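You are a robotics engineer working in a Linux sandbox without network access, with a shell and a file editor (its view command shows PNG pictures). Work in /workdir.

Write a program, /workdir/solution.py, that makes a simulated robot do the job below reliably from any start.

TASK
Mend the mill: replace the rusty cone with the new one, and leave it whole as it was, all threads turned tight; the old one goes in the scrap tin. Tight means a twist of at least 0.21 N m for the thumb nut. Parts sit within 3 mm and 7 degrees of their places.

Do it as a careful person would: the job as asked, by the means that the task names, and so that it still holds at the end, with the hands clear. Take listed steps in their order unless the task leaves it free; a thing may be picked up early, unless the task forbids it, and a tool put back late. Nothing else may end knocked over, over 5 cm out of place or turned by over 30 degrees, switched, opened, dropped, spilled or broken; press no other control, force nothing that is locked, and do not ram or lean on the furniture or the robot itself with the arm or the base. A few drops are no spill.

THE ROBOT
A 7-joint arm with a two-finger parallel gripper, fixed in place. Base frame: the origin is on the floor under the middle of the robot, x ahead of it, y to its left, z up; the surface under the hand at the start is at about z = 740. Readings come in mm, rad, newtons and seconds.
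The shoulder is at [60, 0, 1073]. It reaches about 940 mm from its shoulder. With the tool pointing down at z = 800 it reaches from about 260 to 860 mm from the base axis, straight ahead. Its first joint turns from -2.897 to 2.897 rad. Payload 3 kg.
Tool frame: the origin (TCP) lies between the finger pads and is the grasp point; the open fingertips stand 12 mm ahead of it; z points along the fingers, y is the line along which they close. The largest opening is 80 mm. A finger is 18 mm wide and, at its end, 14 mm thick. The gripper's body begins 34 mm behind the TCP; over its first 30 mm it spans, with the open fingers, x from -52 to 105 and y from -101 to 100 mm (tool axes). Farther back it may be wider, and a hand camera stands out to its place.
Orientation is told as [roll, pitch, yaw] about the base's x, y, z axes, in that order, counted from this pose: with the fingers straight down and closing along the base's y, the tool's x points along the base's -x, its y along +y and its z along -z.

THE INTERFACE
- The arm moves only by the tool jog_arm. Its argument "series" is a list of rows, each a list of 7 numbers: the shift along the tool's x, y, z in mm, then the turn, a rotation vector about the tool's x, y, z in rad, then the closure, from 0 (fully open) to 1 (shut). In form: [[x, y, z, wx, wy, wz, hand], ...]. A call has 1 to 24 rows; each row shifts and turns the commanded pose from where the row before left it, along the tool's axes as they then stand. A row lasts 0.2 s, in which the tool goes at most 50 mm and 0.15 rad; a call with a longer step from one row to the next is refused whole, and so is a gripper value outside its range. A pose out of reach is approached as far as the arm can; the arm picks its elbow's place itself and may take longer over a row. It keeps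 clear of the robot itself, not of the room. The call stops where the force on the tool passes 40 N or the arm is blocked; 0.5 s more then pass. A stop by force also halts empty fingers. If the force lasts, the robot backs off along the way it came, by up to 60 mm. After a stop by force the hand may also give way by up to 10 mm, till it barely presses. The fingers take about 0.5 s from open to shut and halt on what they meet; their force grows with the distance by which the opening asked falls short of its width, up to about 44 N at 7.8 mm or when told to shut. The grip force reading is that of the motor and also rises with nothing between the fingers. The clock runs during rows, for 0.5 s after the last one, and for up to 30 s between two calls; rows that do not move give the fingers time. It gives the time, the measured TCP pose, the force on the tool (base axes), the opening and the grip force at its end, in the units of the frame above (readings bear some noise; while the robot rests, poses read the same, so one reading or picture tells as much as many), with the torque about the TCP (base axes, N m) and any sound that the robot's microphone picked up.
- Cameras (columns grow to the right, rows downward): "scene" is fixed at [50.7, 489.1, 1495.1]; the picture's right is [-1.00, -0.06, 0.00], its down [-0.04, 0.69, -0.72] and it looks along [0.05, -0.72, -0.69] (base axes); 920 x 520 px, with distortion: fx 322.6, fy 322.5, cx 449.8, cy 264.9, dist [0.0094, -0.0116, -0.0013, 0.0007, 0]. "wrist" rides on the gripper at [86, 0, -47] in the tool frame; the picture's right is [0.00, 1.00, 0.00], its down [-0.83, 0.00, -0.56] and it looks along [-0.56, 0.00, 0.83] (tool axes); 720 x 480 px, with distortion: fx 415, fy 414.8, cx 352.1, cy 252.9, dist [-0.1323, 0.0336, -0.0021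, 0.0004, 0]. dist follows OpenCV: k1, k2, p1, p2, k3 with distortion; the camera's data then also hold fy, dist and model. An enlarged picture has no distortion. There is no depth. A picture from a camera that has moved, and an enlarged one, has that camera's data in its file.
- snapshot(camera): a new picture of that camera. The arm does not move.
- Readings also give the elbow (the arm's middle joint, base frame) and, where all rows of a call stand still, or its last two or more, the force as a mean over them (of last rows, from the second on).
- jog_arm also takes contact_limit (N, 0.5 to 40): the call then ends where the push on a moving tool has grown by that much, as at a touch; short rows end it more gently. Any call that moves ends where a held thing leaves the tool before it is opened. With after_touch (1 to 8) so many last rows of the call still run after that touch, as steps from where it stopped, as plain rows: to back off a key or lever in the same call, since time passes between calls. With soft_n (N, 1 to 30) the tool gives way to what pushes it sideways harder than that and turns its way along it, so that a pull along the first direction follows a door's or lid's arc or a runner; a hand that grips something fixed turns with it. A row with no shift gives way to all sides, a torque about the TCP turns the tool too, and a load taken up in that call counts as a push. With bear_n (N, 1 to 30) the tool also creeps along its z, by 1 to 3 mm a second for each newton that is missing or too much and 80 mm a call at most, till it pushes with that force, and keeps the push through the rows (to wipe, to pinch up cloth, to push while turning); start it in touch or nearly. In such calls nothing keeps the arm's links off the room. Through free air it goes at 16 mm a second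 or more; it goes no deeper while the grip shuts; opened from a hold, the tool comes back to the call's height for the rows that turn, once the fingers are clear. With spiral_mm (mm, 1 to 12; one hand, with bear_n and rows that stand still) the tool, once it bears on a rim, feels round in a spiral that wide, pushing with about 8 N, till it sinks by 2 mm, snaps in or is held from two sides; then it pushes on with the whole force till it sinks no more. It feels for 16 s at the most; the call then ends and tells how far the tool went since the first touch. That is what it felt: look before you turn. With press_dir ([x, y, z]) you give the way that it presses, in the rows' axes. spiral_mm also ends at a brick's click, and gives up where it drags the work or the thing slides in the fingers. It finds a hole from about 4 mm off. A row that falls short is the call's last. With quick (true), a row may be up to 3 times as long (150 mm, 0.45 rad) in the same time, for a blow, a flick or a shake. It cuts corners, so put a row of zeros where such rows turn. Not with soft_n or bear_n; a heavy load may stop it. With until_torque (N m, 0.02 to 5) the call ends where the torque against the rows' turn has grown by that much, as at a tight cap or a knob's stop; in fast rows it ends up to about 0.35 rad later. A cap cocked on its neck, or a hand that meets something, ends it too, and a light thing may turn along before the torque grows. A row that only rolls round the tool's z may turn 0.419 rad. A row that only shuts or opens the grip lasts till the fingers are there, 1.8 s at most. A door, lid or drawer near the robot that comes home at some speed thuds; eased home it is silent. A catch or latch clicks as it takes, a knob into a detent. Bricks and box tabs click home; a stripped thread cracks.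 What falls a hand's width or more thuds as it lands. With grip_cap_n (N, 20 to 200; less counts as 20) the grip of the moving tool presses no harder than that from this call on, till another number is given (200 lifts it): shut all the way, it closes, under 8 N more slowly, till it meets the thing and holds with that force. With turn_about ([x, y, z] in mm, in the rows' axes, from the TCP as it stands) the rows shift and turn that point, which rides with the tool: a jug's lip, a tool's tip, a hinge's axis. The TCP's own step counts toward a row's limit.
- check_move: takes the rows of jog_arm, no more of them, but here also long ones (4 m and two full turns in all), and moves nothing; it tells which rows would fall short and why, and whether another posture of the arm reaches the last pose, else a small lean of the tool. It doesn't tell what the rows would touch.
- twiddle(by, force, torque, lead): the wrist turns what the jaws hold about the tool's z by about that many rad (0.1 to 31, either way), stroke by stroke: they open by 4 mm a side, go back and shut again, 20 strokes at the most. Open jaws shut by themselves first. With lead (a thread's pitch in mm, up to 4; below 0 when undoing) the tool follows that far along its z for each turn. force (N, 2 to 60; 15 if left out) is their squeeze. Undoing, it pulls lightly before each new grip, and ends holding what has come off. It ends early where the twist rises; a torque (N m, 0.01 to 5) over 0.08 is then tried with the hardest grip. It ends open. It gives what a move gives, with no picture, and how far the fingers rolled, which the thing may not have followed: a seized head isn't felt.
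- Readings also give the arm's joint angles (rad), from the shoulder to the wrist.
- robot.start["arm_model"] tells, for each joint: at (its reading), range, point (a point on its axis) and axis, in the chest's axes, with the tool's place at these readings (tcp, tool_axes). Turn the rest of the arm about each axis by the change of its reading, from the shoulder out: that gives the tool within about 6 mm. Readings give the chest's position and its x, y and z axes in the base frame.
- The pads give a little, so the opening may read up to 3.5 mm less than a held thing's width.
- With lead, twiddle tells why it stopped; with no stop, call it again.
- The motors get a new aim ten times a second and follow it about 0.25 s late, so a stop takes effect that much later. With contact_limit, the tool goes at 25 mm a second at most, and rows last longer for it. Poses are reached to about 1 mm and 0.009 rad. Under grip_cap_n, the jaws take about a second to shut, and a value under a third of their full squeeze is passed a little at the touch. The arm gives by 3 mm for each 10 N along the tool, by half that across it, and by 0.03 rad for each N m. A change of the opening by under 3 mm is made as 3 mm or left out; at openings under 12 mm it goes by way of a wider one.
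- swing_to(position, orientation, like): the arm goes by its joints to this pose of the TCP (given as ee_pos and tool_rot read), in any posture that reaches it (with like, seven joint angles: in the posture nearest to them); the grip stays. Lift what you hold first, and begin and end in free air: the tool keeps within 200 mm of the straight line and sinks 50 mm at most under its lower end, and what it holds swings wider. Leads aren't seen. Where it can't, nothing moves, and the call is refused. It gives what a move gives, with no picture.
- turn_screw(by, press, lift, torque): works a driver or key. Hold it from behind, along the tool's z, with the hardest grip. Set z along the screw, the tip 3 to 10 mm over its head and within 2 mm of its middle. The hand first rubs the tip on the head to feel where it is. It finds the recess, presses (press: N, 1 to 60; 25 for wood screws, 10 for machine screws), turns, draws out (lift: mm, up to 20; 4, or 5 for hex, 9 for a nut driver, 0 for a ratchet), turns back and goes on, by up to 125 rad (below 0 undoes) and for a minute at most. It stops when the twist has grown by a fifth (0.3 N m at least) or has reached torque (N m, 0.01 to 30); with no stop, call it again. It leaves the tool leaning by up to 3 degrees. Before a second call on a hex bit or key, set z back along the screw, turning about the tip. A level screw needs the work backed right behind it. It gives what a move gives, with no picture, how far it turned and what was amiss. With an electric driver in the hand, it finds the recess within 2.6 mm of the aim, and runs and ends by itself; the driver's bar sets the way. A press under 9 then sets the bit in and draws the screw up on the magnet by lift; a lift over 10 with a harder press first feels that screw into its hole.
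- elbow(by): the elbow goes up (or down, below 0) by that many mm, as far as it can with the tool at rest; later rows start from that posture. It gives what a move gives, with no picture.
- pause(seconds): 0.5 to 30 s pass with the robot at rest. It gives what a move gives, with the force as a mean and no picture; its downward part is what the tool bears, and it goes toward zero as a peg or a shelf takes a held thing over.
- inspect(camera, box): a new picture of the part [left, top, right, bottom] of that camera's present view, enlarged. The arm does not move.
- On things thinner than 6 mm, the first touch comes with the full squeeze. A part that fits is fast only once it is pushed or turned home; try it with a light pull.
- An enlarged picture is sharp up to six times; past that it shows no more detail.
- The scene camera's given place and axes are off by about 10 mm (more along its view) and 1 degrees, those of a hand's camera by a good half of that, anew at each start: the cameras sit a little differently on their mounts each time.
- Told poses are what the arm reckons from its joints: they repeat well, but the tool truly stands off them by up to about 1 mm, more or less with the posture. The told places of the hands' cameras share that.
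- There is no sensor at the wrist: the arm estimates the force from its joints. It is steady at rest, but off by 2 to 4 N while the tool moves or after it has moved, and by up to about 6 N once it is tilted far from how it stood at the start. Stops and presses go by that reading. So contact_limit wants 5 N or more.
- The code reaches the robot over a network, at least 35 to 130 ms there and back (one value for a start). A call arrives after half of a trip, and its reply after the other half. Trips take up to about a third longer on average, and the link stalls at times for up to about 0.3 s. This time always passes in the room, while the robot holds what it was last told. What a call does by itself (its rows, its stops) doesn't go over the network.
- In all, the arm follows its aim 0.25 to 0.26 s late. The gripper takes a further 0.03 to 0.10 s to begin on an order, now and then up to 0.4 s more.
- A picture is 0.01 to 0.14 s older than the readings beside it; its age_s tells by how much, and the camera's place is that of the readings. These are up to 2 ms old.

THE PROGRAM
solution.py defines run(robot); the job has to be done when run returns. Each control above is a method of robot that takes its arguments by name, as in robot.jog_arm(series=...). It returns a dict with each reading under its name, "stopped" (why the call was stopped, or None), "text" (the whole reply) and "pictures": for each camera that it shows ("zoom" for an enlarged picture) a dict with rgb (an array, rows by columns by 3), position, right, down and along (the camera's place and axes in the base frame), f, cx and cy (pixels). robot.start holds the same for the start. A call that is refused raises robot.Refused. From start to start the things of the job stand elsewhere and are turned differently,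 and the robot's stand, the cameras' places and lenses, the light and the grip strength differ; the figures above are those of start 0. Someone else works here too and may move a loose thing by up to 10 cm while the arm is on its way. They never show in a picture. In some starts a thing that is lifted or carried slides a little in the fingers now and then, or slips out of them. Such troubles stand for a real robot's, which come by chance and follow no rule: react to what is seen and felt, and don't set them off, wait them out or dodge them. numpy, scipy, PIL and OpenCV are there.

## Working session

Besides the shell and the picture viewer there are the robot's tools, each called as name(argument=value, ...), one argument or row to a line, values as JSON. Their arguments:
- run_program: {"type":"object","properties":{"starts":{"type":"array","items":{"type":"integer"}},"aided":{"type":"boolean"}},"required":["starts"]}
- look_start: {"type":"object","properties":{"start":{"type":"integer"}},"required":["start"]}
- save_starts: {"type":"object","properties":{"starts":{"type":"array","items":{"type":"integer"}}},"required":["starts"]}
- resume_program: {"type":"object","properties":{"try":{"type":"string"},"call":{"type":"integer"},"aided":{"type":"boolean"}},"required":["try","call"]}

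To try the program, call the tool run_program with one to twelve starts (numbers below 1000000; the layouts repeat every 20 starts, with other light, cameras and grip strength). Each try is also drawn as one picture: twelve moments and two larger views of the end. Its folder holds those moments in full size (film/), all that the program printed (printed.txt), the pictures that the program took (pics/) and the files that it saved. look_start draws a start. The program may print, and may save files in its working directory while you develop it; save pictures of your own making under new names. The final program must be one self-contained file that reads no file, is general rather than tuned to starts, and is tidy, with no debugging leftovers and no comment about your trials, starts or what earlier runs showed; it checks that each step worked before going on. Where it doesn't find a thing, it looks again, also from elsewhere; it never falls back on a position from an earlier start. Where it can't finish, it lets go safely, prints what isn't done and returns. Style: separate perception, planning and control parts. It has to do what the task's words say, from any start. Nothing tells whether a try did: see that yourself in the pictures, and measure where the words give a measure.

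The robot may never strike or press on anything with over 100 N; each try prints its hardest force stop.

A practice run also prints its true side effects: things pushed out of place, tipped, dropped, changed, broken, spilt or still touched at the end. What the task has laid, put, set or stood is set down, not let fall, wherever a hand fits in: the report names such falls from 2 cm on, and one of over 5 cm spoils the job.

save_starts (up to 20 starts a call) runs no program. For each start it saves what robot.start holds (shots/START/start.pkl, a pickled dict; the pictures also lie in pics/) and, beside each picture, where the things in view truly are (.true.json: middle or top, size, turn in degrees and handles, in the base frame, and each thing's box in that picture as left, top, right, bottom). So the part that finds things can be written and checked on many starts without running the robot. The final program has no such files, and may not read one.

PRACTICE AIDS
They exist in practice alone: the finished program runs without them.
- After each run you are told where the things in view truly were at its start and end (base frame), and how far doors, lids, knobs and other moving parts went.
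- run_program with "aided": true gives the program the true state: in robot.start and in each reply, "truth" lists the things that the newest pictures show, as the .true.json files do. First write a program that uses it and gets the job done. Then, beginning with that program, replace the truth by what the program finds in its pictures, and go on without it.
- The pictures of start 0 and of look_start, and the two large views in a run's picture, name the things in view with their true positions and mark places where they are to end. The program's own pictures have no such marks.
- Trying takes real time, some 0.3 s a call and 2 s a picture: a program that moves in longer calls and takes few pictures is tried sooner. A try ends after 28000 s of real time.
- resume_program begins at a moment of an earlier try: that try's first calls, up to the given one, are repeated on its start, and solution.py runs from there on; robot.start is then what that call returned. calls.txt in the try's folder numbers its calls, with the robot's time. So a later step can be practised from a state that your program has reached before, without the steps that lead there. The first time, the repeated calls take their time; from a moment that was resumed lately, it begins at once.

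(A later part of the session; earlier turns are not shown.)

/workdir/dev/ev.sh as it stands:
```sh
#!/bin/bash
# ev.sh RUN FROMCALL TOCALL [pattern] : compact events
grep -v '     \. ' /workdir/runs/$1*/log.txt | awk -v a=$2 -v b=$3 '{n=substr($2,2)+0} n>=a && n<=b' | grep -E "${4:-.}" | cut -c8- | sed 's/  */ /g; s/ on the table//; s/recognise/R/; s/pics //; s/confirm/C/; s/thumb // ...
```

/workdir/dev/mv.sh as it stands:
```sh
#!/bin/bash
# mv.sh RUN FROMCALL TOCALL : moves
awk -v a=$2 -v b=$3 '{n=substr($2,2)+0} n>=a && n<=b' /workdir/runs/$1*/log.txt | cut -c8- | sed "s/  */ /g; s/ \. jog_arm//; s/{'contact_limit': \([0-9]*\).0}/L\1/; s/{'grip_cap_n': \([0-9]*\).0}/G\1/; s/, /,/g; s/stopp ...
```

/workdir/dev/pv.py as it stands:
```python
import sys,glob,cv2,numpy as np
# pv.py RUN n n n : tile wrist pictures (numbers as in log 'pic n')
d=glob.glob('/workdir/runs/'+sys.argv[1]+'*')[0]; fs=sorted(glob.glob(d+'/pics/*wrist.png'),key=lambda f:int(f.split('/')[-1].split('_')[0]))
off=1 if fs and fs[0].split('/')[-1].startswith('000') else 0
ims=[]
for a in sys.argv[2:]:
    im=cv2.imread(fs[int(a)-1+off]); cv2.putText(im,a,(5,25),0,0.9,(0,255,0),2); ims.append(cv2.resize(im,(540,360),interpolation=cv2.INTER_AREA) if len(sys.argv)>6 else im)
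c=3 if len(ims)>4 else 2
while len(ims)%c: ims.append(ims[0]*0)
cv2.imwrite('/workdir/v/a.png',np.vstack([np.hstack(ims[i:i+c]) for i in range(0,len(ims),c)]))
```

```bash
cd /workdir; W=150 dev/ev.sh 044_start12 570 800 'grasp|lower|PRINT|recognise|drag' | sed 's/the arm was stopped in //; s/the force on the tool changed.*/TOUCH/; s/sup \[[^]]*\] w [0-9]*//; s/err.*tilt/tilt/'; W=150 dev/mv.sh 044_start12 474 479;  W=150 dev/mv.sh 044_start12 510 524; python3 dev/pv.py 044_start11 29 30 31 32
```

```text
#570 grasp feed worm any [553.6 -60.2 754.1] [-96.2 30. 0. ] 38
#581 lower feed worm -0.0
#595 R feed worm True 88 4 true [548.0, -54.0, 750.0] 90 173.0  [547.2 -53.4 750.3] tilt 90/90
#599 grasp feed worm any [547. -59.6 754.1] [-96.6 30. 0. ] 38
#605 PRINT the fingers missed the feed worm.
#620 R feed worm True 93 4 true [562.0, -3.0, 750.0] 90 159.0  [562.4 -3.3 749.5] tilt 90/95
#635 R feed worm True 98 4 true [562.0, -3.0, 750.0] 90 159.0  [482.6 -25.1 781.7] tilt 90/88
#648 R feed worm True 102 4 true [562.0, -3.0, 750.0] 90 159.0  [562.4 -3.1 750.3] tilt 90/90
#648 grasp feed worm any [556.2 -19.5 754.1] [69.4 -30. 0. ] 38
#652 PRINT row 9: the force on the tool passed its limit at 40 N (the readings are from after the stop); the commanded pose is 
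#666 R feed worm True 106 4 true [562.0, -3.0, 750.0] 90 159.0  [562.5 -3.2 750.3] tilt 90/90
#666 grasp feed worm any [556.1 -19.5 754.5] [-111.5 42. 0. ] 38
#671 PRINT row 8: TOUCH
#686 R feed worm True 110 4 true [562.0, -3.0, 750.0] 90 159.0  [562.6 -3.3 750.3] tilt 90/90
#686 grasp feed worm any [556.1 -19.6 754.1] [68.5 -30. 0. ] 38
#690 PRINT row 10: TOUCH
#704 R feed worm True 114 4 true [562.0, -3.0, 750.0] 90 159.0  [562.5 -3.2 750.3] tilt 90/90
#704 grasp feed worm any [556.2 -19.6 754.5] [-110.9 42. 0. ] 38
#709 PRINT row 7: TOUCH
#713 PRINT Stopped: the feed worm is not seated. Not done: the feed worm is not seated; the hopper is not seated; the lid is not seated; the crank is 
#474 confirm feed worm True pic 69 [547. -77.8 750.3] sup 0.38 on the table err [1. 0.4 0.3] tilt 90/90 yaw 172.0/172
#474 grasp feed worm any [552. -44.1 752. ] [-98.5 8. 0. ] 38
#475 2 G200 [549.1,-59.5,869.4] [0.005,0.14,-1.698] F [2.2,0.8,-1.7] w 37.6 g 0.1 q3 -0.4 elb 1366
#477 4 [552.2,-44.4,784.9] [0.002,0.14,-1.716] F [2.0,0.2,-0.7] w 37.6 g 0.1 q3 -0.2 elb 1325
#478 6 L9 [552.5,-44.2,771.0] [-0.002,0.14,-1.714] F [1.2,-0.9,3.4] w 37.6 g 0.0 row 5: TOUCH
#478 PRINT Mishap: the arm was row 5: TOUCH
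#478 == free_hand
#479 . pause 0 {'seconds': 1.5} [552.4,-44.2,771.0] [0.0,0.14,-1.714] F [1.2,-0.4,2.2] w 37.6 g 0.1 q3 -0.2 elb 1317
#510 recognise feed worm True pics 74 4 spot [550.8 -50.6 750.3] true [550.0,-51.0,750.0] 90 172.0 sup [43. 39. 41. 39.] w 106 [550.5 -50.6 750.3] err
#510 taking cost feed worm False 6.0
#510 grasp feed worm any [551.4 -44.2 754.5] [-98. 42. 0.] 38
#511 2 G200 [567.7,-64.2,894.7] [-0.002,0.0,2.496] F [2.0,0.2,0.1] w 37.6 g 0.0 q3 -0.3 elb 1369
#513 24 [557.4,-50.7,816.0] [0.005,0.534,-0.555] F [0.2,-0.8,0.4] w 37.6 g 0.2 q3 -0.7 elb 1283
#514 10 [551.3,-46.9,786.1] [0.003,0.733,-1.705] F [3.3,1.3,1.5] w 37.6 g 0.0 q3 -0.6 elb 1293
#515 6 L9 [551.2,-46.8,763.8] [0.002,0.733,-1.703] F [1.3,-0.6,0.6] w 37.6 g 0.0 q3 -0.6 elb 1278
#516 4 L9 [551.1,-45.6,755.9] [0.002,0.733,-1.714] F [3.4,-0.6,0.9] w 37.6 g 0.0 q3 -0.6 elb 1273
#517 2 G30 [551.1,-45.6,755.9] [0.002,0.733,-1.714] F [3.4,-0.5,0.9] w 19.0 g 28.5 q3 -0.6 elb 1273
#518 6 L14 [551.4,-45.6,780.9] [0.002,0.733,-1.714] F [2.1,-1.2,-1.2] w 19.0 g 28.1 q3 -0.6 elb 1291
#518 == set_down on the table
#520 4 [550.2,-51.6,788.5] [0.007,1.012,-1.707] F [2.2,0.0,-1.3] w 19.0 g 28.4 q3 -0.5 elb 1272
#521 5 L8 [550.7,-51.3,772.6] [0.007,1.012,-1.707] F [2.8,2.2,0.3] w 19.0 g 28.5 q3 -0.5 elb 1260
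#522 13 L6 [550.4,-51.5,764.4] [0.007,1.012,-1.707] F [1.2,-0.7,0.2] w 19.0 g 29.0 row 9: TOUCH
#522 lower feed worm 0.1
#523 2 G200 [550.4,-51.5,764.3] [0.007,1.012,-1.707] F [1.2,-0.7,0.0] w 33.1 g 0.0 q3 -0.5 elb 1254
#524 8 L14 [550.6,-51.3,798.3] [0.007,1.012,-1.707] F [2.1,0.2,-1.1] w 33.1 g 0.0 q3 -0.6 elb 1278
#524 == find feed worm
```

View /workdir/v/a.png

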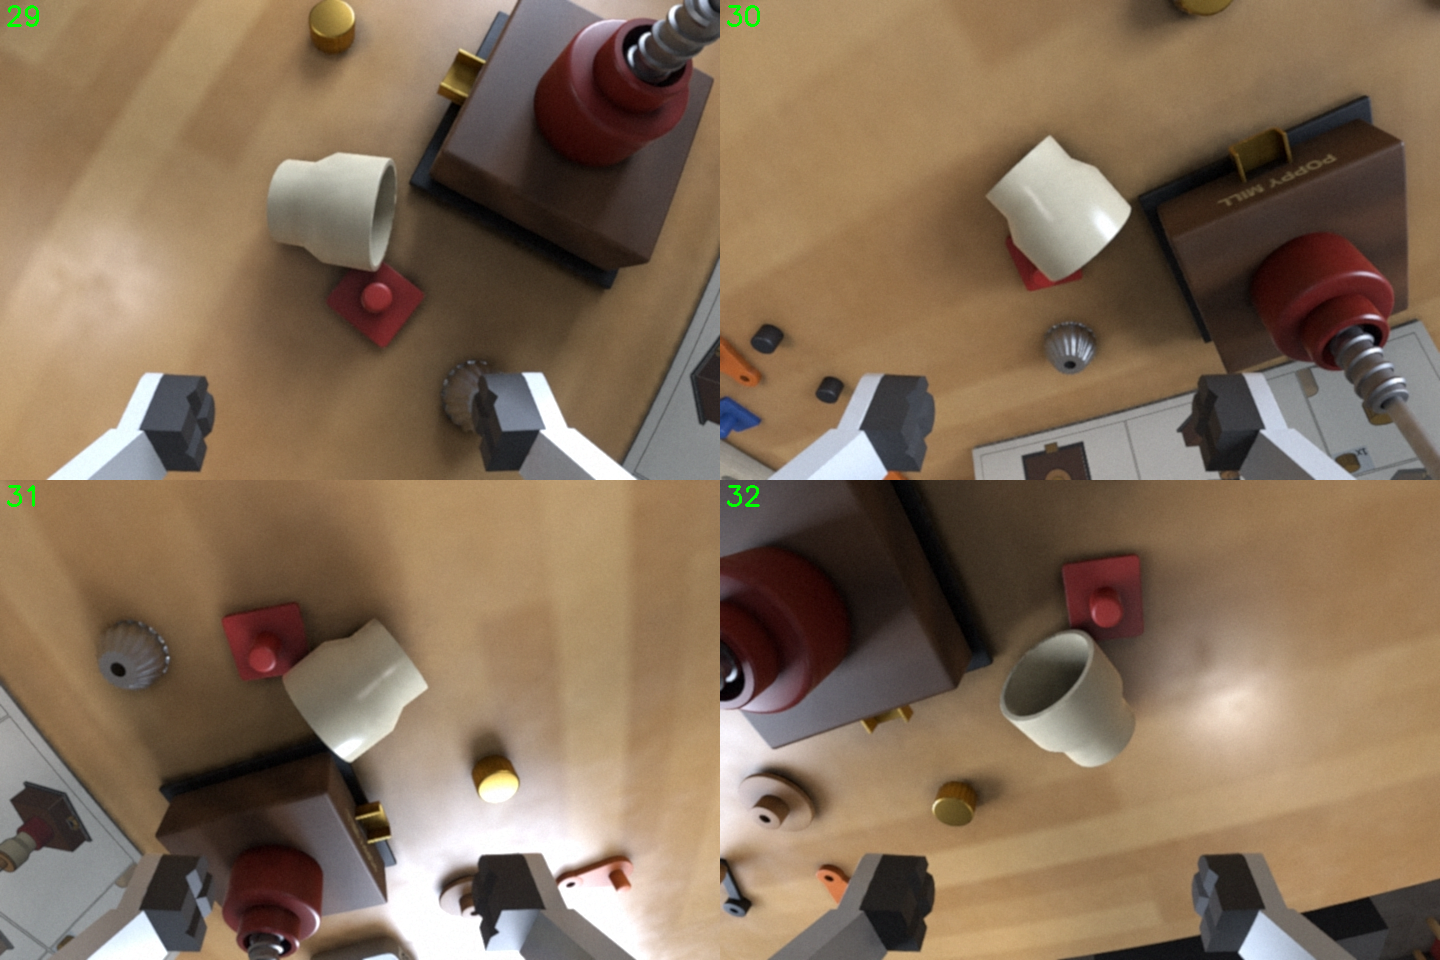

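```bash
cd /workdir; ls; wc -l src/*; cat dev/mk.sh; cat src/0_head.py src/1_shapes.py
```

```text
__pycache__
dev
pics
runs
shots
solution.py
src
start0
tab.py
v
   57 src/0_head.py
  218 src/1_shapes.py
  597 src/2_see.py
  420 src/3_plan.py
  696 src/4_job.py
 1988 total
#!/bin/bash
# mk.sh [extra files]: build solution.py from the pieces
cd /workdir; python3 - "$@" <<'P'
import sys,glob
s='\n\n\n'.join(open(f).read().strip('\n') for f in sorted(glob.glob('src/[0-9]*.py')))+'\n'
open('solution.py','w').write(s+''.join(open(f).read() for f in sys.argv[1:]))
P
python3 -m py_compile solution.py
"""Mend the poppy mill: strip the shaft, swap the rusty cone for the new one, rebuild, tighten.

The file has four parts: the shapes of the things, perception (pictures to poses), planning
(grips, parking places and paths) and control (moves and the steps of the job).
Lengths are in mm, angles in rad, poses are 4 x 4 matrices in the robot's base frame.
"""
from contextlib import contextmanager, suppress
from copy import copy
from dataclasses import dataclass, replace
from functools import cache, cached_property
from typing import NamedTuple

import cv2
import numpy as np
from scipy.spatial.transform import Rotation

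UP = np.array([0.0, 0.0, 1.0])
QUARTER = np.pi / 2


def frame(position=(0, 0, 0), turn=(0, 0, 0)):
    """A pose from a position and a rotation vector."""
    pose = np.eye(4)
    pose[:3, :3] = cv2.Rodrigues(np.array(turn, float))[0]
    pose[:3, 3] = position
    return pose


def standing(x, y, z, yaw=0.0):
    return frame((x, y, z), (0, 0, yaw))


def apply(pose, points):
    return np.asarray(points, float) @ pose[:3, :3].T + pose[:3, 3]


def wrap(angle, period=2 * np.pi):
    return (angle + period / 2) % period - period / 2


def heading(vector):
    return float(np.arctan2(vector[1], vector[0]))


def flat(angle):
    """The level unit vector with this heading."""
    return np.array([np.cos(angle), np.sin(angle), 0.0])


def grid(*axes):
    return np.stack(np.meshgrid(*axes, indexing="ij"), -1).reshape(-1, len(axes))


def span(low, high, step):
    return np.linspace(low, high, int(np.ceil(abs(high - low) / step)) + 1)


# ======================================================================================
# Shapes
# ======================================================================================

@dataclass(frozen=True)
class Lathe:
    """A solid turned about z. Wall and bore are (radius, z) corners from the foot up."""
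    wall: tuple
    bore: tuple = ()
    at: tuple = (0, 0, 0)

    def inside(self, points, slack=0.7):
        x, y, z = np.moveaxis(points - self.at, -1, 0)
        radius = np.hypot(x, y)
        radii, heights = np.array(self.wall, float).T
        outer = np.minimum(np.interp(z - slack, heights, radii, 0, 0),
                           np.interp(z + slack, heights, radii, 0, 0))
        solid = radius < outer - slack
        if self.bore:
            radii, heights = np.array(self.bore, float).T
            solid &= radius > np.interp(z, heights, radii, -9, -9) + slack
        return solid

    def edges(self, eye, step):
        """Points and directions of the rims, and of the flanks as seen from the eye.

        The bore's mouth gets many points however small it is, as it tells which end is up."""
        eye = eye - self.at
        grazing = 0.25 * np.hypot(*eye[:2])
        mouths = [c for c in self.bore[:1] if eye[2] + grazing < c[1] <= self.wall[0][1]]
        mouths += [c for c in self.bore[-1:] if eye[2] - grazing > c[1] >= self.wall[-1][1]]
        points, tangents = [], []
        for radius, z in (*self.wall, *mouths):
            angle = span(0, 2 * np.pi, min(step / radius, 0.1 if (radius, z) in mouths else 0.35))[1:]
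            ring = np.stack([np.cos(angle), np.sin(angle), 0 * angle], 1)
            points.append(ring * radius + z * UP)
            tangents.append(np.cross(UP, ring))
        for (r0, z0), (r1, z1) in zip(self.wall, self.wall[1:]):
            if z1 - z0 < 3:
                continue
            slope = (r1 - r0) / (z1 - z0)
            cosine = (r0 + slope * (eye[2] - z0)) / max(np.hypot(*eye[:2]), 1e-6)
            if abs(cosine) < 0.98:
                z = span(z0 + 1, z1 - 1, step)[:, None]
                for side in (-1, 1):
                    out = flat(heading(eye) + side * np.arccos(cosine))
                    points.append(out * (r0 + slope * (z - z0)) + z * UP)
                    tangents.append(np.tile(out * slope + UP, (len(z), 1)))
        return np.vstack(points) + self.at, np.vstack(tangents)

    def surface(self, step):
        corners = np.array([(0, self.wall[0][1]), *self.wall, (0, self.wall[-1][1])], float)
        points = []
        for a, b in zip(corners, corners[1:]):
            for radius, z in np.linspace(a, b, int(np.linalg.norm(b - a) / step) + 2):
                angle = span(0, 2 * np.pi, step / max(radius, 1))
                points.append(np.stack([radius * np.cos(angle), radius * np.sin(angle), z + 0 * angle], 1))
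        return np.vstack(points) + self.at


@dataclass(frozen=True)
class Block:
    """A box between two corners; its edges are taken to end `corner` short of each other."""
    low: tuple
    high: tuple
    corner: float = 1.0
    at: tuple = (0, 0, 0)

    def inside(self, points, slack=0.7):
        points = points - self.at
        return np.all((points > np.add(self.low, slack)) & (points < np.subtract(self.high, slack)), -1)

    def edges(self, eye, step):
        """Points and directions of the level edges."""
        points = []
        for along in (0, 1):
            axes = list(zip(self.low, self.high))
            axes[along] = span(self.low[along] + self.corner, self.high[along] - self.corner, step)
            points.append(grid(*axes))
        tangents = [np.tile(np.eye(3)[along], (len(p), 1)) for along, p in enumerate(points)]
        return np.vstack(points) + self.at, np.vstack(tangents)

    def surface(self, step):
        points = grid(*(span(a, b, step) for a, b in zip(self.low, self.high)))
        return points[~self.inside(points + self.at, 0.1)] + self.at


def outline(solids, eye, step):
    """The edge points of a body that the eye sees, with their directions, in the body's frame."""
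    points, tangents = map(np.vstack, zip(*(solid.edges(eye, step) for solid in solids)))
    sight = eye - points
    sight /= np.linalg.norm(sight, axis=1, keepdims=True)
    rays = points[:, None] + sight[:, None] * (1.5 * 1.16 ** np.arange(34))[:, None]
    seen = ~np.any([solid.inside(rays).any(1) for solid in solids], 0)
    return points[seen], tangents[seen]


@cache
def skin(solids, step=4.0):
    """Points all over a body's surface."""
    return np.vstack([solid.surface(step) for solid in solids])


def tube(radius, low, high, bore=0.0):
    return Lathe(((radius, low), (radius, high)), ((bore, low), (bore, high)) if bore else ())


@dataclass(frozen=True, eq=False)
class Thing:
    """Something to be found. Its own frame has the origin in the middle of its foot, z up."""
    name: str
    solids: tuple              # the shape that shows in pictures
    tint: tuple                # ranges of hue (degrees), saturation and lightness against the table's
    tilts: tuple = (0.0,)      # the ways it can rest, as turns about its x
    period: float = 0.0        # the turn about its z after which it looks the same; 0 if it is round
    envelope: tuple = ()       # the room it takes up, where that is more than the shape
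    least: float = 0.4         # the share of its outline that a picture has to confirm
    cover: float = 0.05        # the share of the picture round it that has to have its tint
    lying: tuple = ()          # the shape that shows when it lies on its side, where that is another

    def shape(self, pose):
        return self.lying if self.lying and abs(pose[2, 2]) < 0.5 else self.solids

    @property
    def bulk(self):
        return skin(self.envelope or self.solids)

    def middle(self, pose):
        return apply(pose, (self.bulk.min(0) + self.bulk.max(0)) / 2)

    def resting(self, tilt, yaw, spot):
        """Its pose when it rests in this way with its middle over a point of a level surface."""
        pose = frame(turn=(0, 0, yaw)) @ frame(turn=(tilt, 0, 0))
        pose[:3, 3] = spot - np.array([*self.middle(pose)[:2], apply(pose, self.bulk)[:, 2].min()])
        return pose


@dataclass(frozen=True, eq=False)
class Part(Thing):
    """A part that goes on the mill's shaft."""
    seat: float = 0.0          # height of its foot over the table when it is on the mill
    hold: tuple = ()           # x, height and width of the grip that takes it off and puts it on
    handles: tuple = ()        # the same for grips that only shift it or turn it over, the best first
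    lean: float = 0.0          # lean of the hand at which the shaft passes behind the fingers
    entry: float = 0.0         # height of the bore that first meets the shaft


ANY = (-999, 999)
BRASS = ((-14, 30), (1.12, 9), ANY)
STEEL = (ANY, (0, 0.6), (0.25, 9))
BLACK = (ANY, (0, 0.7), (0, 0.65))
RED = ((-70, -18), (0.7, 9), ANY)
BROWN = ((-70, -7), (0.3, 9), (0, 0.85))
CREAM = ((-12, 30), (0.3, 1.4), (0.5, 9))
BEECH = ((-16, 4), (0.6, 1.5), (0.35, 9))

LEAN = np.radians(42)
ROLLING = (0.0, QUARTER, np.pi)
NUT = Part("thumb nut", (Lathe(((14.8, 0), (14.8, 17.2)), ((4.2, 0), (4.2, 13))),), BRASS, ROLLING,
           seat=170, hold=(0, 11.5, 30), handles=((0, 11, 30), (0, 7, 30)))
CRANK = Part("crank", (tube(11.9, 0, 12, 4.5), Block((10, -6, 1), (72, 6, 4.7)),
                       Lathe(((10, 4.7), (10, 32), (7.6, 34.4)), at=(64, 0, 0))),
             BLACK, (0.0, QUARTER, -QUARTER), 2 * np.pi, least=0.35,
             seat=158, hold=(0, 11, 24), handles=((64, 22, 20), (0, 11, 24), (64, 31, 20)))
LID = Part("lid", (tube(25.8, 0, 6, 4.5), tube(29.6, 6, 10), tube(12, 10, 24.3, 4.5)), BEECH,
           (*ROLLING, np.pi - 0.68), seat=134, hold=(0, 21, 24), handles=((0, 8, 59), (0, 21, 24)))
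HOPPER = Part("hopper", (Lathe(((23.3, 0), (23.3, 10), (29.7, 28), (29.7, 56)), ((19.8, 0), (26.4, 28), (26.4, 56))),),
              CREAM, ROLLING, seat=84, hold=(0, 49, 59), lean=LEAN,
              handles=((0, 42, 59), (0, 32, 59), (0, 3, 47), (0, 54, 59)))
WORM = Part("feed worm", (tube(10, 4, 48), tube(8, 48, 55, 4.5)), STEEL, (0.0, QUARTER),
            envelope=(tube(10, 0, 55),), least=0.28, lying=(tube(8.2, 0, 55, 4.5),),
            seat=77, hold=(0, 43, 20), lean=LEAN, handles=((0, 34, 20), (0, 21, 20), (0, 45, 20), (0, 10, 20)))
HOUSING = Part("housing", (Lathe(((31.5, 0), (31.5, 34.6)), ((28, 0), (28, 30))), tube(19, 36, 52.3, 15)),
               RED, ROLLING, seat=48, hold=(0, 53, 38), lean=LEAN, entry=33,
               handles=((0, 22, 63), (0, 47, 38), (0, 8, 63)))
RING = Part("grinding ring", (Lathe(((27, 0), (27, 26.1)), ((21.5, 0), (14.4, 26.1))),), STEEL, ROLLING,
            seat=53, hold=(0, 32.5, 54), lean=LEAN, entry=13, handles=((0, 13, 54), (0, 26, 54), (0, 0, 54)))
NEW_CONE = Part("new cone", (Lathe(((19.9, 0), (19.9, 10), (11.3, 24.2)), ((4.5, 0), (4.5, 24.2))),),
                STEEL, (*ROLLING, QUARTER + 0.54), least=0.25,
                seat=53, hold=(0, 16, 40), lean=LEAN, handles=((0, 7, 40), (0, 14, 40)))
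OLD_CONE = replace(NEW_CONE, name="rusty cone", tint=BROWN)
STACK = (OLD_CONE, RING, HOUSING, WORM, HOPPER, LID, CRANK, NUT)
MENDED = (NEW_CONE, *STACK[1:])

BOX_TOP, BOX_HALF, SHAFT_TOP = 48.0, 62.2, 183.0
SHAFT = (tube(28.1, 48, 52.3), Lathe(((4, 53), (4, 180.4), (2.9, SHAFT_TOP))))
MILL = Thing("mill", (Block((-70.2, -70.2, 4), (70.2, 70.2, 5.5), 6),
                      Block((-BOX_HALF, -BOX_HALF, 5.5), (BOX_HALF, BOX_HALF, 45.6), 6), *SHAFT),
             BROWN, period=QUARTER, least=0.35, cover=0.2,
             envelope=(Block((-71, -71, 0), (71, 71, 7)), Block((-63, -63, 0), (63, 63, BOX_TOP)), *SHAFT,
                       Block((-81, -16, 0), (81, 16, 30)), Block((-16, -81, 0), (16, 81, 30))))

TIN_FLOOR, TIN_HALF = 4.0, 47.0
TIN = Thing("scrap tin", (Block((-49.5, -49.5, 0.5), (49.5, 49.5, 21.5), 8),), STEEL, period=QUARTER,
            least=0.5, cover=0.2,
            envelope=(Block((-50, -50, 0), (50, 50, TIN_FLOOR)),
                      Block((-50, -50, 0), (50, -TIN_HALF, 22)), Block((-50, TIN_HALF, 0), (50, 50, 22)),
                      Block((-50, -50, 0), (-TIN_HALF, 50, 22)), Block((TIN_HALF, -50, 0), (50, 50, 22))))

PAD_AHEAD = 3.0                # the middle of the pads lies this far along the tool's z
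HAND = (Block((-31, -101, -100), (31, 101, -34)), Block((-57, -15, -88), (-31, 15, -48)),
        Block((31, -5, -95), (80, 5, -68)), Block((75, -14, -82), (109, 14, -48)),
        tube(48, -160, -100), tube(60, -260, -160))


def mill_with(parts):
    """The mill as it looks with these parts seated; the crank may point anywhere and is left out."""
    seated = [replace(solid, at=(0, 0, part.seat)) for part in parts if part.period == 0 for solid in part.solids]
    return replace(MILL, solids=MILL.solids + tuple(seated))


@cache
def finger(side, opening):
    """Points on one finger, in the tool's frame."""
    x, depth, z = grid(span(-9, 9, 5), span(0, 1, 0.25), span(-34, 12, 5)).T
    return np.stack([x, side * (opening / 2 + depth * np.interp(z, (-34, -6, 12), (27, 17, 14))), z], 1)
```

```bash
cd /workdir; cat src/3_plan.py
```

```text
# ======================================================================================
# Planning
# ======================================================================================
# A stance of the hand is (x, y, z, yaw, lean, roll): the middle of its pads and how it is turned.

SHOULDER = np.array([60.0, 0.0, 1073.0])
UPPER_ARM, FOREARM, FOREARM_KINK, WRIST_OFFSET, WRIST_BACK = 326.6, 392.8, 0.21, 88.0, 207.0
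BULGES = (-15.0, 80.0)         # the forearm ends in two balls, which lie this far to the side of the wrist
MID_TWIST = 0.785              # yaw against the arm's heading in the middle of the last joint's range
CAMERA = np.array([86.0, 0.0, -47.0])
SIGHTS = np.array([[-0.49, 0.0, 0.872], [-0.43, -0.48, 0.765], [-0.43, 0.48, 0.765]])
POINTING_DOWN = frame(turn=(0, np.pi, 0))
TURNS = span(-np.pi, np.pi, np.pi / 12)[1:]
LEANS = np.radians([-30, -20, -10, -4, 0, 4, 8, 15, 30, 42, 50, 58])
DEEPEST = SHAFT_TOP - 99       # with the pads any lower, the camera's strut lands on the shaft ...
DODGE = 0.1                    # ... unless the hand rolls this far aside
SHORT_DROP = 14.0              # the farthest that a part may have to sink when the fingers open
DETOUR = 6.0                   # the cost of putting a part down only to take it up again
CRANK_LEAD = 0.015             # the nut's last turn drags the crank back by about this much
BALL = Lathe(((32, -54), (60, -20), (60, 20))).surface(12)


def tool_pose(stance):
    x, y, z, yaw, lean, roll = stance
    return (standing(x, y, z, yaw) @ frame(turn=(roll, 0, 0)) @ frame(turn=(0, lean + np.pi, 0))
            @ frame((0, 0, -PAD_AHEAD)))


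def wound(yaw, position):
    """The same yaw, counted as the wrist has to wind to it."""
    middle = heading(position[:3] - SHOULDER) + MID_TWIST
    return middle + wrap(yaw - middle)


def stance_of(tool):
    pads = apply(tool, (0, 0, PAD_AHEAD))
    yaw, roll, lean = Rotation.from_matrix((tool @ POINTING_DOWN)[:3, :3]).as_euler("ZXY")
    return np.array([*pads, wound(yaw, pads), lean, roll])


def stance_at(pads, yaw, lean, roll=0.0):
    return np.array([*pads, wound(yaw, pads), lean, roll])


def raised(stance, by):
    return stance + [0, 0, by, 0, 0, 0]


def between(start, goal, step, turn):
    """Evenly spaced stances after the start, up to the goal."""
    count = max(1, np.linalg.norm((goal - start)[:3]) / step, np.linalg.norm((goal - start)[3:]) / turn)
    return np.linspace(start, goal, int(np.ceil(count)) + 1)[1:]


def turning(start, goal):
    return 0.3 * np.linalg.norm((goal - start)[3:])


def posture(stance):
    """The hand's root, the wrist, the elbow and the forearm's axis when the elbow is up."""
    tool = tool_pose(stance)
    along = tool[:3, 2]
    root = tool[:3, 3] - WRIST_BACK * along
    axis = flat(heading(root - SHOULDER))
    for _ in range(4):
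        offset = axis - (axis @ along) * along
        wrist = root - WRIST_OFFSET * offset / np.linalg.norm(offset)
        line = wrist - SHOULDER
        out, reach = flat(heading(line)), np.linalg.norm(line)
        cosine = (reach ** 2 + FOREARM ** 2 - UPPER_ARM ** 2) / (2 * reach * FOREARM)
        pitch = np.arcsin(line[2] / reach) - np.arccos(min(cosine, 1))
        axis = out * np.cos(pitch - FOREARM_KINK) + UP * np.sin(pitch - FOREARM_KINK)
    return root, wrist, wrist - FOREARM * (out * np.cos(pitch) + UP * np.sin(pitch)), axis


def stretch(stance):
    """How far the arm is toward each of its limits: 0 is at ease, 1 is at the limit."""
    root, wrist, _, axis = posture(stance)
    x, y, z = tool_pose(stance)[:3, :3].T
    reach, bend = np.linalg.norm(wrist - SHOULDER), np.arccos(axis @ z)
    bent_back = z[2] > np.cos(bend) * axis[2]
    twist = abs(wrap(np.arctan2((wrist - root) @ y, (wrist - root) @ x) - MID_TWIST))
    yaw = stance[3] - heading(stance[:3] - SHOULDER)
    ranges = ((reach, 630, 712), (reach, 360, 270), (bend, 0.7, 0.5 if bent_back else 0.15), (twist, 2.3, 2.8),
              (yaw, -1.9, -2.3), (yaw, 2.9, 3.5))
    return np.maximum([(value - easy) / (limit - easy) for value, easy, limit in ranges], 0)


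def strain(stance, allowed=1.0):
    """A cost that grows as the arm nears its limits, and is infinite past them."""
    shares = stretch(stance)
    return np.inf if np.any(shares > allowed) else 2 * np.sum(shares ** 2)


def hand_points(opening):
    return np.vstack([skin(HAND, 8), finger(-1, round(opening)), finger(1, round(opening))])


def arm_points(stance, points):
    """Points of the arm's end in the room; `points` are those that ride with the tool."""
    root, wrist, elbow, axis = posture(stance)
    tool = tool_pose(stance)
    side = np.cross(axis, tool[:3, 2])
    ends = wrist + np.outer(BULGES, side / np.linalg.norm(side))
    centres = (root, *np.linspace(ends, (elbow, elbow), 7)[:4].reshape(-1, 3))
    return np.vstack([apply(tool, points), *(BALL + centre for centre in centres)])


def lowest(pose, points):
    return apply(pose, points)[:, 2].min()


def cheapest(options, extra):
    """The (cost, option) of least cost, to which extra(option) is added as seldom as will do."""
    best = np.inf, None
    for cost, option in sorted(options, key=lambda entry: entry[0]):
        if cost >= best[0]:
            break
        cost += extra(option)
        if cost < best[0]:
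            best = cost, option
    return best


@dataclass
class Load:
    """A part in the fingers."""
    part: Part
    grip: np.ndarray           # its pose in the tool's frame
    width: float
    for_mill: bool             # whether it is held so that it can be seated
    sag: float = 0.0           # how much too early it touched down last time, as it does once it has slid

    @property
    def body(self):
        return apply(self.grip, self.part.bulk)

    def depth(self, tool):
        """The heights of the part's and of the hand's lowest point, the latter less a little clearance."""
        return lowest(tool, self.body), lowest(tool, hand_points(self.width)) - 1

    def settings(self):
        """Ways to set the part down, as (cost, lean, where the pads are from the spot at yaw 0).

        The cost counts how far the part is from upright and how far it has yet to sink."""
        righting = wrap(np.arctan2(self.grip[0, 2], -self.grip[2, 2]))
        for lean in (*LEANS, np.clip(righting, LEANS[0], LEANS[-1])):
            tool = tool_pose((0, 0, 0, 0, lean, 0))
            pose = tool @ self.grip
            foot, hand = self.depth(tool)
            gap = max(0.0, foot - hand)
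            if gap < SHORT_DROP:
                tilt = np.arccos(np.clip(pose[2, 2], -1, 1))
                yield 3 * tilt + gap / 12, lean, np.array([*-self.part.middle(pose)[:2], gap - foot])


class Room:
    """The free space over the table: for some margins, a map of the heights to stay over."""
    MARGINS = ((15, 12, 0), (8, 5, 1), (3, 0, 3))      # beside, above, and the cost of having no more

    def __init__(self, scene, without=()):
        self.scene, self.cell, self.clutter = scene, scene.cell, scene.clutter()
        heights = np.maximum(self.clutter, scene.tops(set(scene.poses) - set(without)))
        self.floors = [scene.table + cv2.dilate(heights + above * (heights > 0), disc(beside))
                       for beside, above, _ in self.MARGINS]

    def shortfall(self, points):
        """How far these points have to rise to be well clear."""
        return max(0.0, (self.floors[0][self.cell(points)] - points[:, 2]).max())

    @cached_property
    def crowding(self):
        """A map that is 1 over and close by unknown things, and 0.5 round the parts on the table."""
        parked = self.scene.tops(self.scene.parts(ON_TABLE))
        return np.maximum(cv2.dilate(self.clutter, disc(42)) > 0, 0.5 * (cv2.dilate(parked, disc(30)) > 0))

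    def exposure(self, path):
        """How far a path runs over things on which a load could fall."""
        return np.hypot(*np.diff(path[:, :2], axis=0).T) @ self.crowding[self.cell(path[1:])]

    def lifted(self, corners, points, glide):
        """The corners of a path, raised to clear all that is in its way.

        With `glide` it sinks toward its end as early as it can, else it comes straight down there."""
        legs = [between(a, b, 10, 0.06) for a, b in zip(corners, corners[1:])]
        path = np.vstack([corners[0], *legs])
        needs = np.array([self.shortfall(arm_points(stance, points)) for stance in path])
        floors = np.where(needs > 0.5, path[:, 2] + needs, 0)
        top, end, left = floors.max(), path[-1, 2], np.arange(len(path))[::-1]
        over = floors > end
        sinking = int(np.min(left[over] * (top - end) / (floors[over] - end))) if glide and over.any() else 0
        heights = np.where(left >= sinking, top, end + (top - end) * left / max(sinking, 1))
        bends = sorted({*np.cumsum([0, *map(len, legs)]), len(path) - 1 - sinking})
        return [raised(path[bend], max(0, heights[bend] - path[bend, 2])) for bend in bends] + [corners[-1]]

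    def cramp(self, points):
        cells = self.cell(points)
        for floor, (_, _, cost) in zip(self.floors, self.MARGINS):
            if np.all(floor[cells] <= points[:, 2] + 0.5):
                return cost
        return np.inf


class Planner:
    """Chooses stances and paths. Those that the arm has failed at are shunned from then on."""

    def __init__(self, scene):
        self.scene = scene
        self.failed = []

    def supposing(self, part, pose):
        """A planner for the scene as it would be with a part at this pose."""
        planner = copy(self)
        planner.scene = copy(self.scene)
        planner.scene.poses = {**self.scene.poses, part: pose}
        return planner

    def cost(self, stance, points, room):
        cost = max(strain(stance), strain(raised(stance, 40)))
        if cost < np.inf:
            cost += room.cramp(arm_points(stance, points))
        return cost + sum(4 for other in self.failed
                          if np.linalg.norm((stance - other) * [1, 1, 0.2, 150, 150, 0]) < 60)

    def hover(self, stance, points, least=25.0):
        """The stance over this one from which the hand is free to travel."""
        return raised(stance, max(least, Room(self.scene).shortfall(arm_points(stance, points))))

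    def route(self, start, goal, points, laden):
        """The corners of a clear path, or None.

        A laden hand keeps its lean, stays low, and rather goes round things than over them."""
        room = Room(self.scene)
        middle = (start + goal)[:3] / 2
        allowed = np.maximum(stretch(start) + 0.1, 1.05)
        options = [(0.0, [])]
        for back in (0, 100, 200):
            spot = middle - back * flat(heading(middle - SHOULDER))
            easy = heading(spot - SHOULDER) + MID_TWIST + np.array([-2.3, 2.3])
            for lean in (1,) if laden else (1, 0):
                vias = [np.array([*spot, np.clip(end[3], *easy), lean * end[4], 0]) for end in (start, goal)]
                options.append((1 + back / 100, vias))
        for aside in (-150, -100, -50, 50, 100, 150) if laden else ():
            shift = np.pad(aside * flat(heading(goal - start) + QUARTER), (0, 3))
            options.append((abs(aside) / 250, [(start + goal) / 2 + shift]))

        def trouble(way):
            corners = room.lifted(*way)
            path = np.vstack([between(a, b, 20, 0.15) for a, b in zip(corners, corners[1:])])
            return 0.5 * max(strain(stance, allowed) for stance in path) + laden * room.exposure(path) / 50

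        _, way = cheapest([(cost + (glide != laden), ([start, *vias, goal], points, glide))
                           for cost, vias in options for glide in {laden, False}], trouble)
        return None if way is None else room.lifted(*way)

    def vantage(self, target, distance, current, points, wish=None):
        """A stance from which the camera has a free view of a point, turned about as wished."""
        room = Room(self.scene)
        wish = current if wish is None else wish
        rays = (points - CAMERA) / np.linalg.norm(points - CAMERA, axis=1, keepdims=True)
        past_load = SIGHTS[np.argmin(np.maximum((rays @ SIGHTS.T).max(0), 0.995))]
        sight = CAMERA + span(0, distance - 90, 10)[:, None] * past_load
        options = []
        for turn, lean, farther in grid(TURNS, sorted({0.0, LEAN / 2, LEAN, wish[4]}), (0, 30, 70, 130)):
            tool = tool_pose((0, 0, 0, wish[3] + turn, lean, 0))
            stance = stance_at(target - apply(tool, CAMERA + (distance + farther) * past_load), wish[3] + turn, lean)
            options.append((3 * turning(wish, stance) + farther / 100, stance))
        return cheapest(options, lambda stance: self.cost(stance, np.vstack([points, sight]), room))[1]

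    # ---- taking a part

    def pinches(self, part, pose, for_mill):
        """Where the pads can close on a part that lies at a pose, as (cost, point, yaw, width)."""
        axis, upright = heading(pose[:, 2]), abs(pose[2, 2]) > 0.97
        for rank, (x, z, width) in enumerate([part.hold] if for_mill else part.handles):
            if not upright:
                yaws = [(0, axis), (0, axis + np.pi)]
            elif part is CRANK and x == 0:
                yaws = [(turn / 2 + abs(skew), heading(pose[:, 0]) + turn + skew)
                        for turn in (0, np.pi) for skew in (-0.2, -0.1, 0, 0.1, 0.2)]
            else:
                yaws = [(0, heading(pose[:, 0]) + turn) for turn in TURNS]
            yield from ((rank / 2 + cost, apply(pose, (x, 0, z)), yaw, width) for cost, yaw in yaws)
        if abs(pose[2, 2]) < 0.2 and part.period == 0:
            across, _, length = np.ptp(part.bulk, axis=0)
            for turn in (-QUARTER, QUARTER):
                yield 3, part.middle(pose) + (across / 2 - 10) * UP, axis + turn, length

    def taking(self, part, for_mill, current):
        """The cost and best (stance, opening, load) for taking a part; for_mill asks for the seating grip."""
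        scene, pose = self.scene, self.scene.poses[part]
        on_shaft = scene.is_on_shaft(pose)
        seating_grip = for_mill or on_shaft
        room = Room(scene, [part, MILL, *scene.parts(SEATED, ON_SHAFT)] if on_shaft else [part])
        level = scene.levels(part.middle(pose)[None])[0]
        own_top = None if seating_grip else scene.table + scene.tops([part])
        options = []
        for cost, pads, yaw, width in self.pinches(part, pose, seating_grip):
            roll = DODGE if on_shaft and pads[2] < scene.table + DEEPEST else 0.0
            for lean in (part.lean,) if seating_grip else LEANS:
                rise = max(0.0, level + 1.5 - lowest(tool_pose((*pads, 0, lean, 0)), finger(1, 0)))
                stance = stance_at(pads + rise * UP, yaw, lean, roll)
                load = Load(part, np.linalg.inv(tool_pose(stance)) @ pose, width, seating_grip)
                options += [(cost + rise / 5 + (18 - spare) / 9 + turning(current, stance),
                             (stance, min(width + spare, 79), load)) for spare in (18, 9)]

        def extra(option):
            stance, opening, load = option
            cost = self.cost(stance, hand_points(opening), room)
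            if cost == np.inf or on_shaft:
                return cost
            if for_mill:
                seating = stance_of(scene.seat(part) @ np.linalg.inv(load.grip))
                return cost + min(strain(seating), np.inf if part is CRANK else 1.5)
            hand = apply(tool_pose(stance), hand_points(opening))
            if np.any(hand[:, 2] < own_top[scene.cell(hand)]):
                return np.inf
            return cost + min((setting[0] for setting in load.settings()), default=np.inf)

        return cheapest(options, extra)

    def dragging(self, part, current):
        """The stances between which the shut fingers can drag a part by its top into the open, or None."""
        scene, pose = self.scene, self.scene.poses[part]
        room, points = Room(scene, [part]), hand_points(0)
        body, middle = scene.body(part), scene.middle(part)
        crest = body[np.argmin(np.linalg.norm(body - middle - 60 * UP, axis=1))]
        starts = [stance_at(crest - apply(tool_pose((0, 0, 0, yaw, lean, 0)), (0, 0, 12)) + 9 * np.sin(lean) * UP,
                            yaw, lean) for yaw, lean in grid(TURNS, (0, LEAN / 2, LEAN))]
        starts = [(self.cost(start, points, room) + start[4] + turning(current, start), start) for start in starts]
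        options = []
        for way, turn in grid((25, 50, 80), TURNS[::3]):
            shift = way * flat(turn)
            if (np.ptp(scene.levels(np.array([middle, middle + shift + 12 * flat(turn)]))) == 0
                    and all(room.cramp(body + share * shift + 5 * UP) < np.inf for share in (0.6, 1))):
                step = np.pad(shift, (0, 3))
                cost, start = cheapest(starts, lambda stance: self.cost(stance + step, points, room))
                if start is not None:
                    options.append((cost + way / 50, (start, start + step)))
        return cheapest(options, lambda ends: self.supposing(part, frame((ends[1] - ends[0])[:3]) @ pose)
                        .taking(part, False, current)[0])[1]

    # ---- putting a part down

    def free_spots(self, part):
        """Spots on the table that have room for a part, with their costs."""
        scene = self.scene
        mill = scene.poses[MILL][:2, 3]
        spots = around(mill, 520, 20)
        free = (scene.clutter() == 0) & (scene.tops(scene.poses) == 0)
        gaps = CELL * cv2.distanceTransform(free.astype(np.uint8), cv2.DIST_L2, 5)[scene.cell(spots)]
        gaps -= np.ptp(part.bulk[:, 0]) / 2
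        costs = np.hypot(*(spots - mill).T) / 150 + np.maximum(60 - gaps, 0) / 15
        costs += np.maximum(np.hypot(*(spots - SHOULDER[:2]).T) - np.hypot(*(mill - SHOULDER[:2])), 0) / 40
        for thing, berth in ((MILL, 160), (TIN, 130), (NEW_CONE, 135)):
            if thing in scene.poses:
                costs += np.maximum(berth - np.hypot(*(spots - scene.middle(thing)[:2]).T), 0) / 10
        return [(cost, np.array([*spot, scene.table])) for cost, spot in zip(costs[gaps > 15], spots[gaps > 15])]

    def putting(self, load, place, current, regrip=False):
        """The best stance for setting a held part down on the table or in the tin, or None.

        With `regrip`, the grip that seats the part has to be possible there afterwards."""
        scene, part = self.scene, load.part
        room = Room(scene)
        points = np.vstack([hand_points(min(load.width + (4 if place == IN_TIN else 14), 79)), load.body])
        ways = sorted(load.settings(), key=lambda setting: setting[0])
        if place == IN_TIN:
            spots = [(np.hypot(x, y) / 20 + short / 4, apply(scene.poses[TIN], (x, y, TIN_FLOOR + short)))
                     for x, y, short in grid(span(-21, 21, 11), span(-21, 21, 11), (0, SHORT_DROP))]
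        else:
            spots, ways = self.free_spots(part), ways[:1]
        options = []
        for (tilt_cost, lean, offset), turn in ((way, turn) for way in ways for turn in TURNS):
            yaw = current[3] + turn
            shift = apply(standing(0, 0, 0, yaw), offset)
            for cost, spot in spots:
                stance = stance_at(spot + shift, yaw, lean)
                options.append((cost + tilt_cost + 0.3 * abs(stance[3] - current[3]), stance))

        def extra(stance):
            cost = self.cost(stance, points, room)
            pose = tool_pose(stance) @ load.grip
            if cost < np.inf and regrip and is_upright(pose):
                cost += max(0.0, self.supposing(part, pose).taking(part, True, stance)[0] - 1.5)
            return cost

        return cheapest(options, extra)[1]

    def seating(self, load, current):
        """The best stance in which a held part would be on its seat, or None."""
        scene, part = self.scene, load.part
        room = Room(scene, [MILL, *scene.parts(SEATED, ON_SHAFT)])
        options = []
        for turn in (0,) if part is CRANK else TURNS:
            stance = stance_of(scene.seat(part) @ frame(turn=(0, 0, turn)) @ np.linalg.inv(load.grip))
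            options.append((turning(current, stance) + (turn != 0), stance))
        return cheapest(options, lambda stance: self.cost(stance, hand_points(load.width + 18), room))[1]

    def straightening(self, current):
        """The best stance in which the closing jaws bring the crank's knob to its place, or None."""
        scene = self.scene
        room = Room(scene, [MILL, *scene.parts(SEATED, ON_SHAFT)])
        crank = scene.seat(CRANK) @ frame(turn=(0, 0, CRANK_LEAD))
        stances = [stance_at(apply(crank, (64, 0, 27)), heading(crank[:, 0]) + turn, 0) for turn in (0, np.pi)]
        return cheapest([(turning(current, stance), stance) for stance in stances],
                        lambda stance: self.cost(stance, hand_points(64), room))[1]


def next_step(scene):
    """The part to move next and the place for it, or None when the mill is mended."""
    mounted = [part for part in (OLD_CONE, *MENDED) if part in scene.parts(SEATED, ON_SHAFT)]
    if OLD_CONE in mounted[:-1]:
        return mounted[-1], ON_TABLE
    if OLD_CONE not in scene.parts(IN_TIN):
        return OLD_CONE, IN_TIN
    for index, part in enumerate(MENDED):
        if part not in scene.parts(SEATED):
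            return (mounted[-1], ON_TABLE) if set(mounted) & set(MENDED[index + 1:]) else (part, SEATED)
    return None
```

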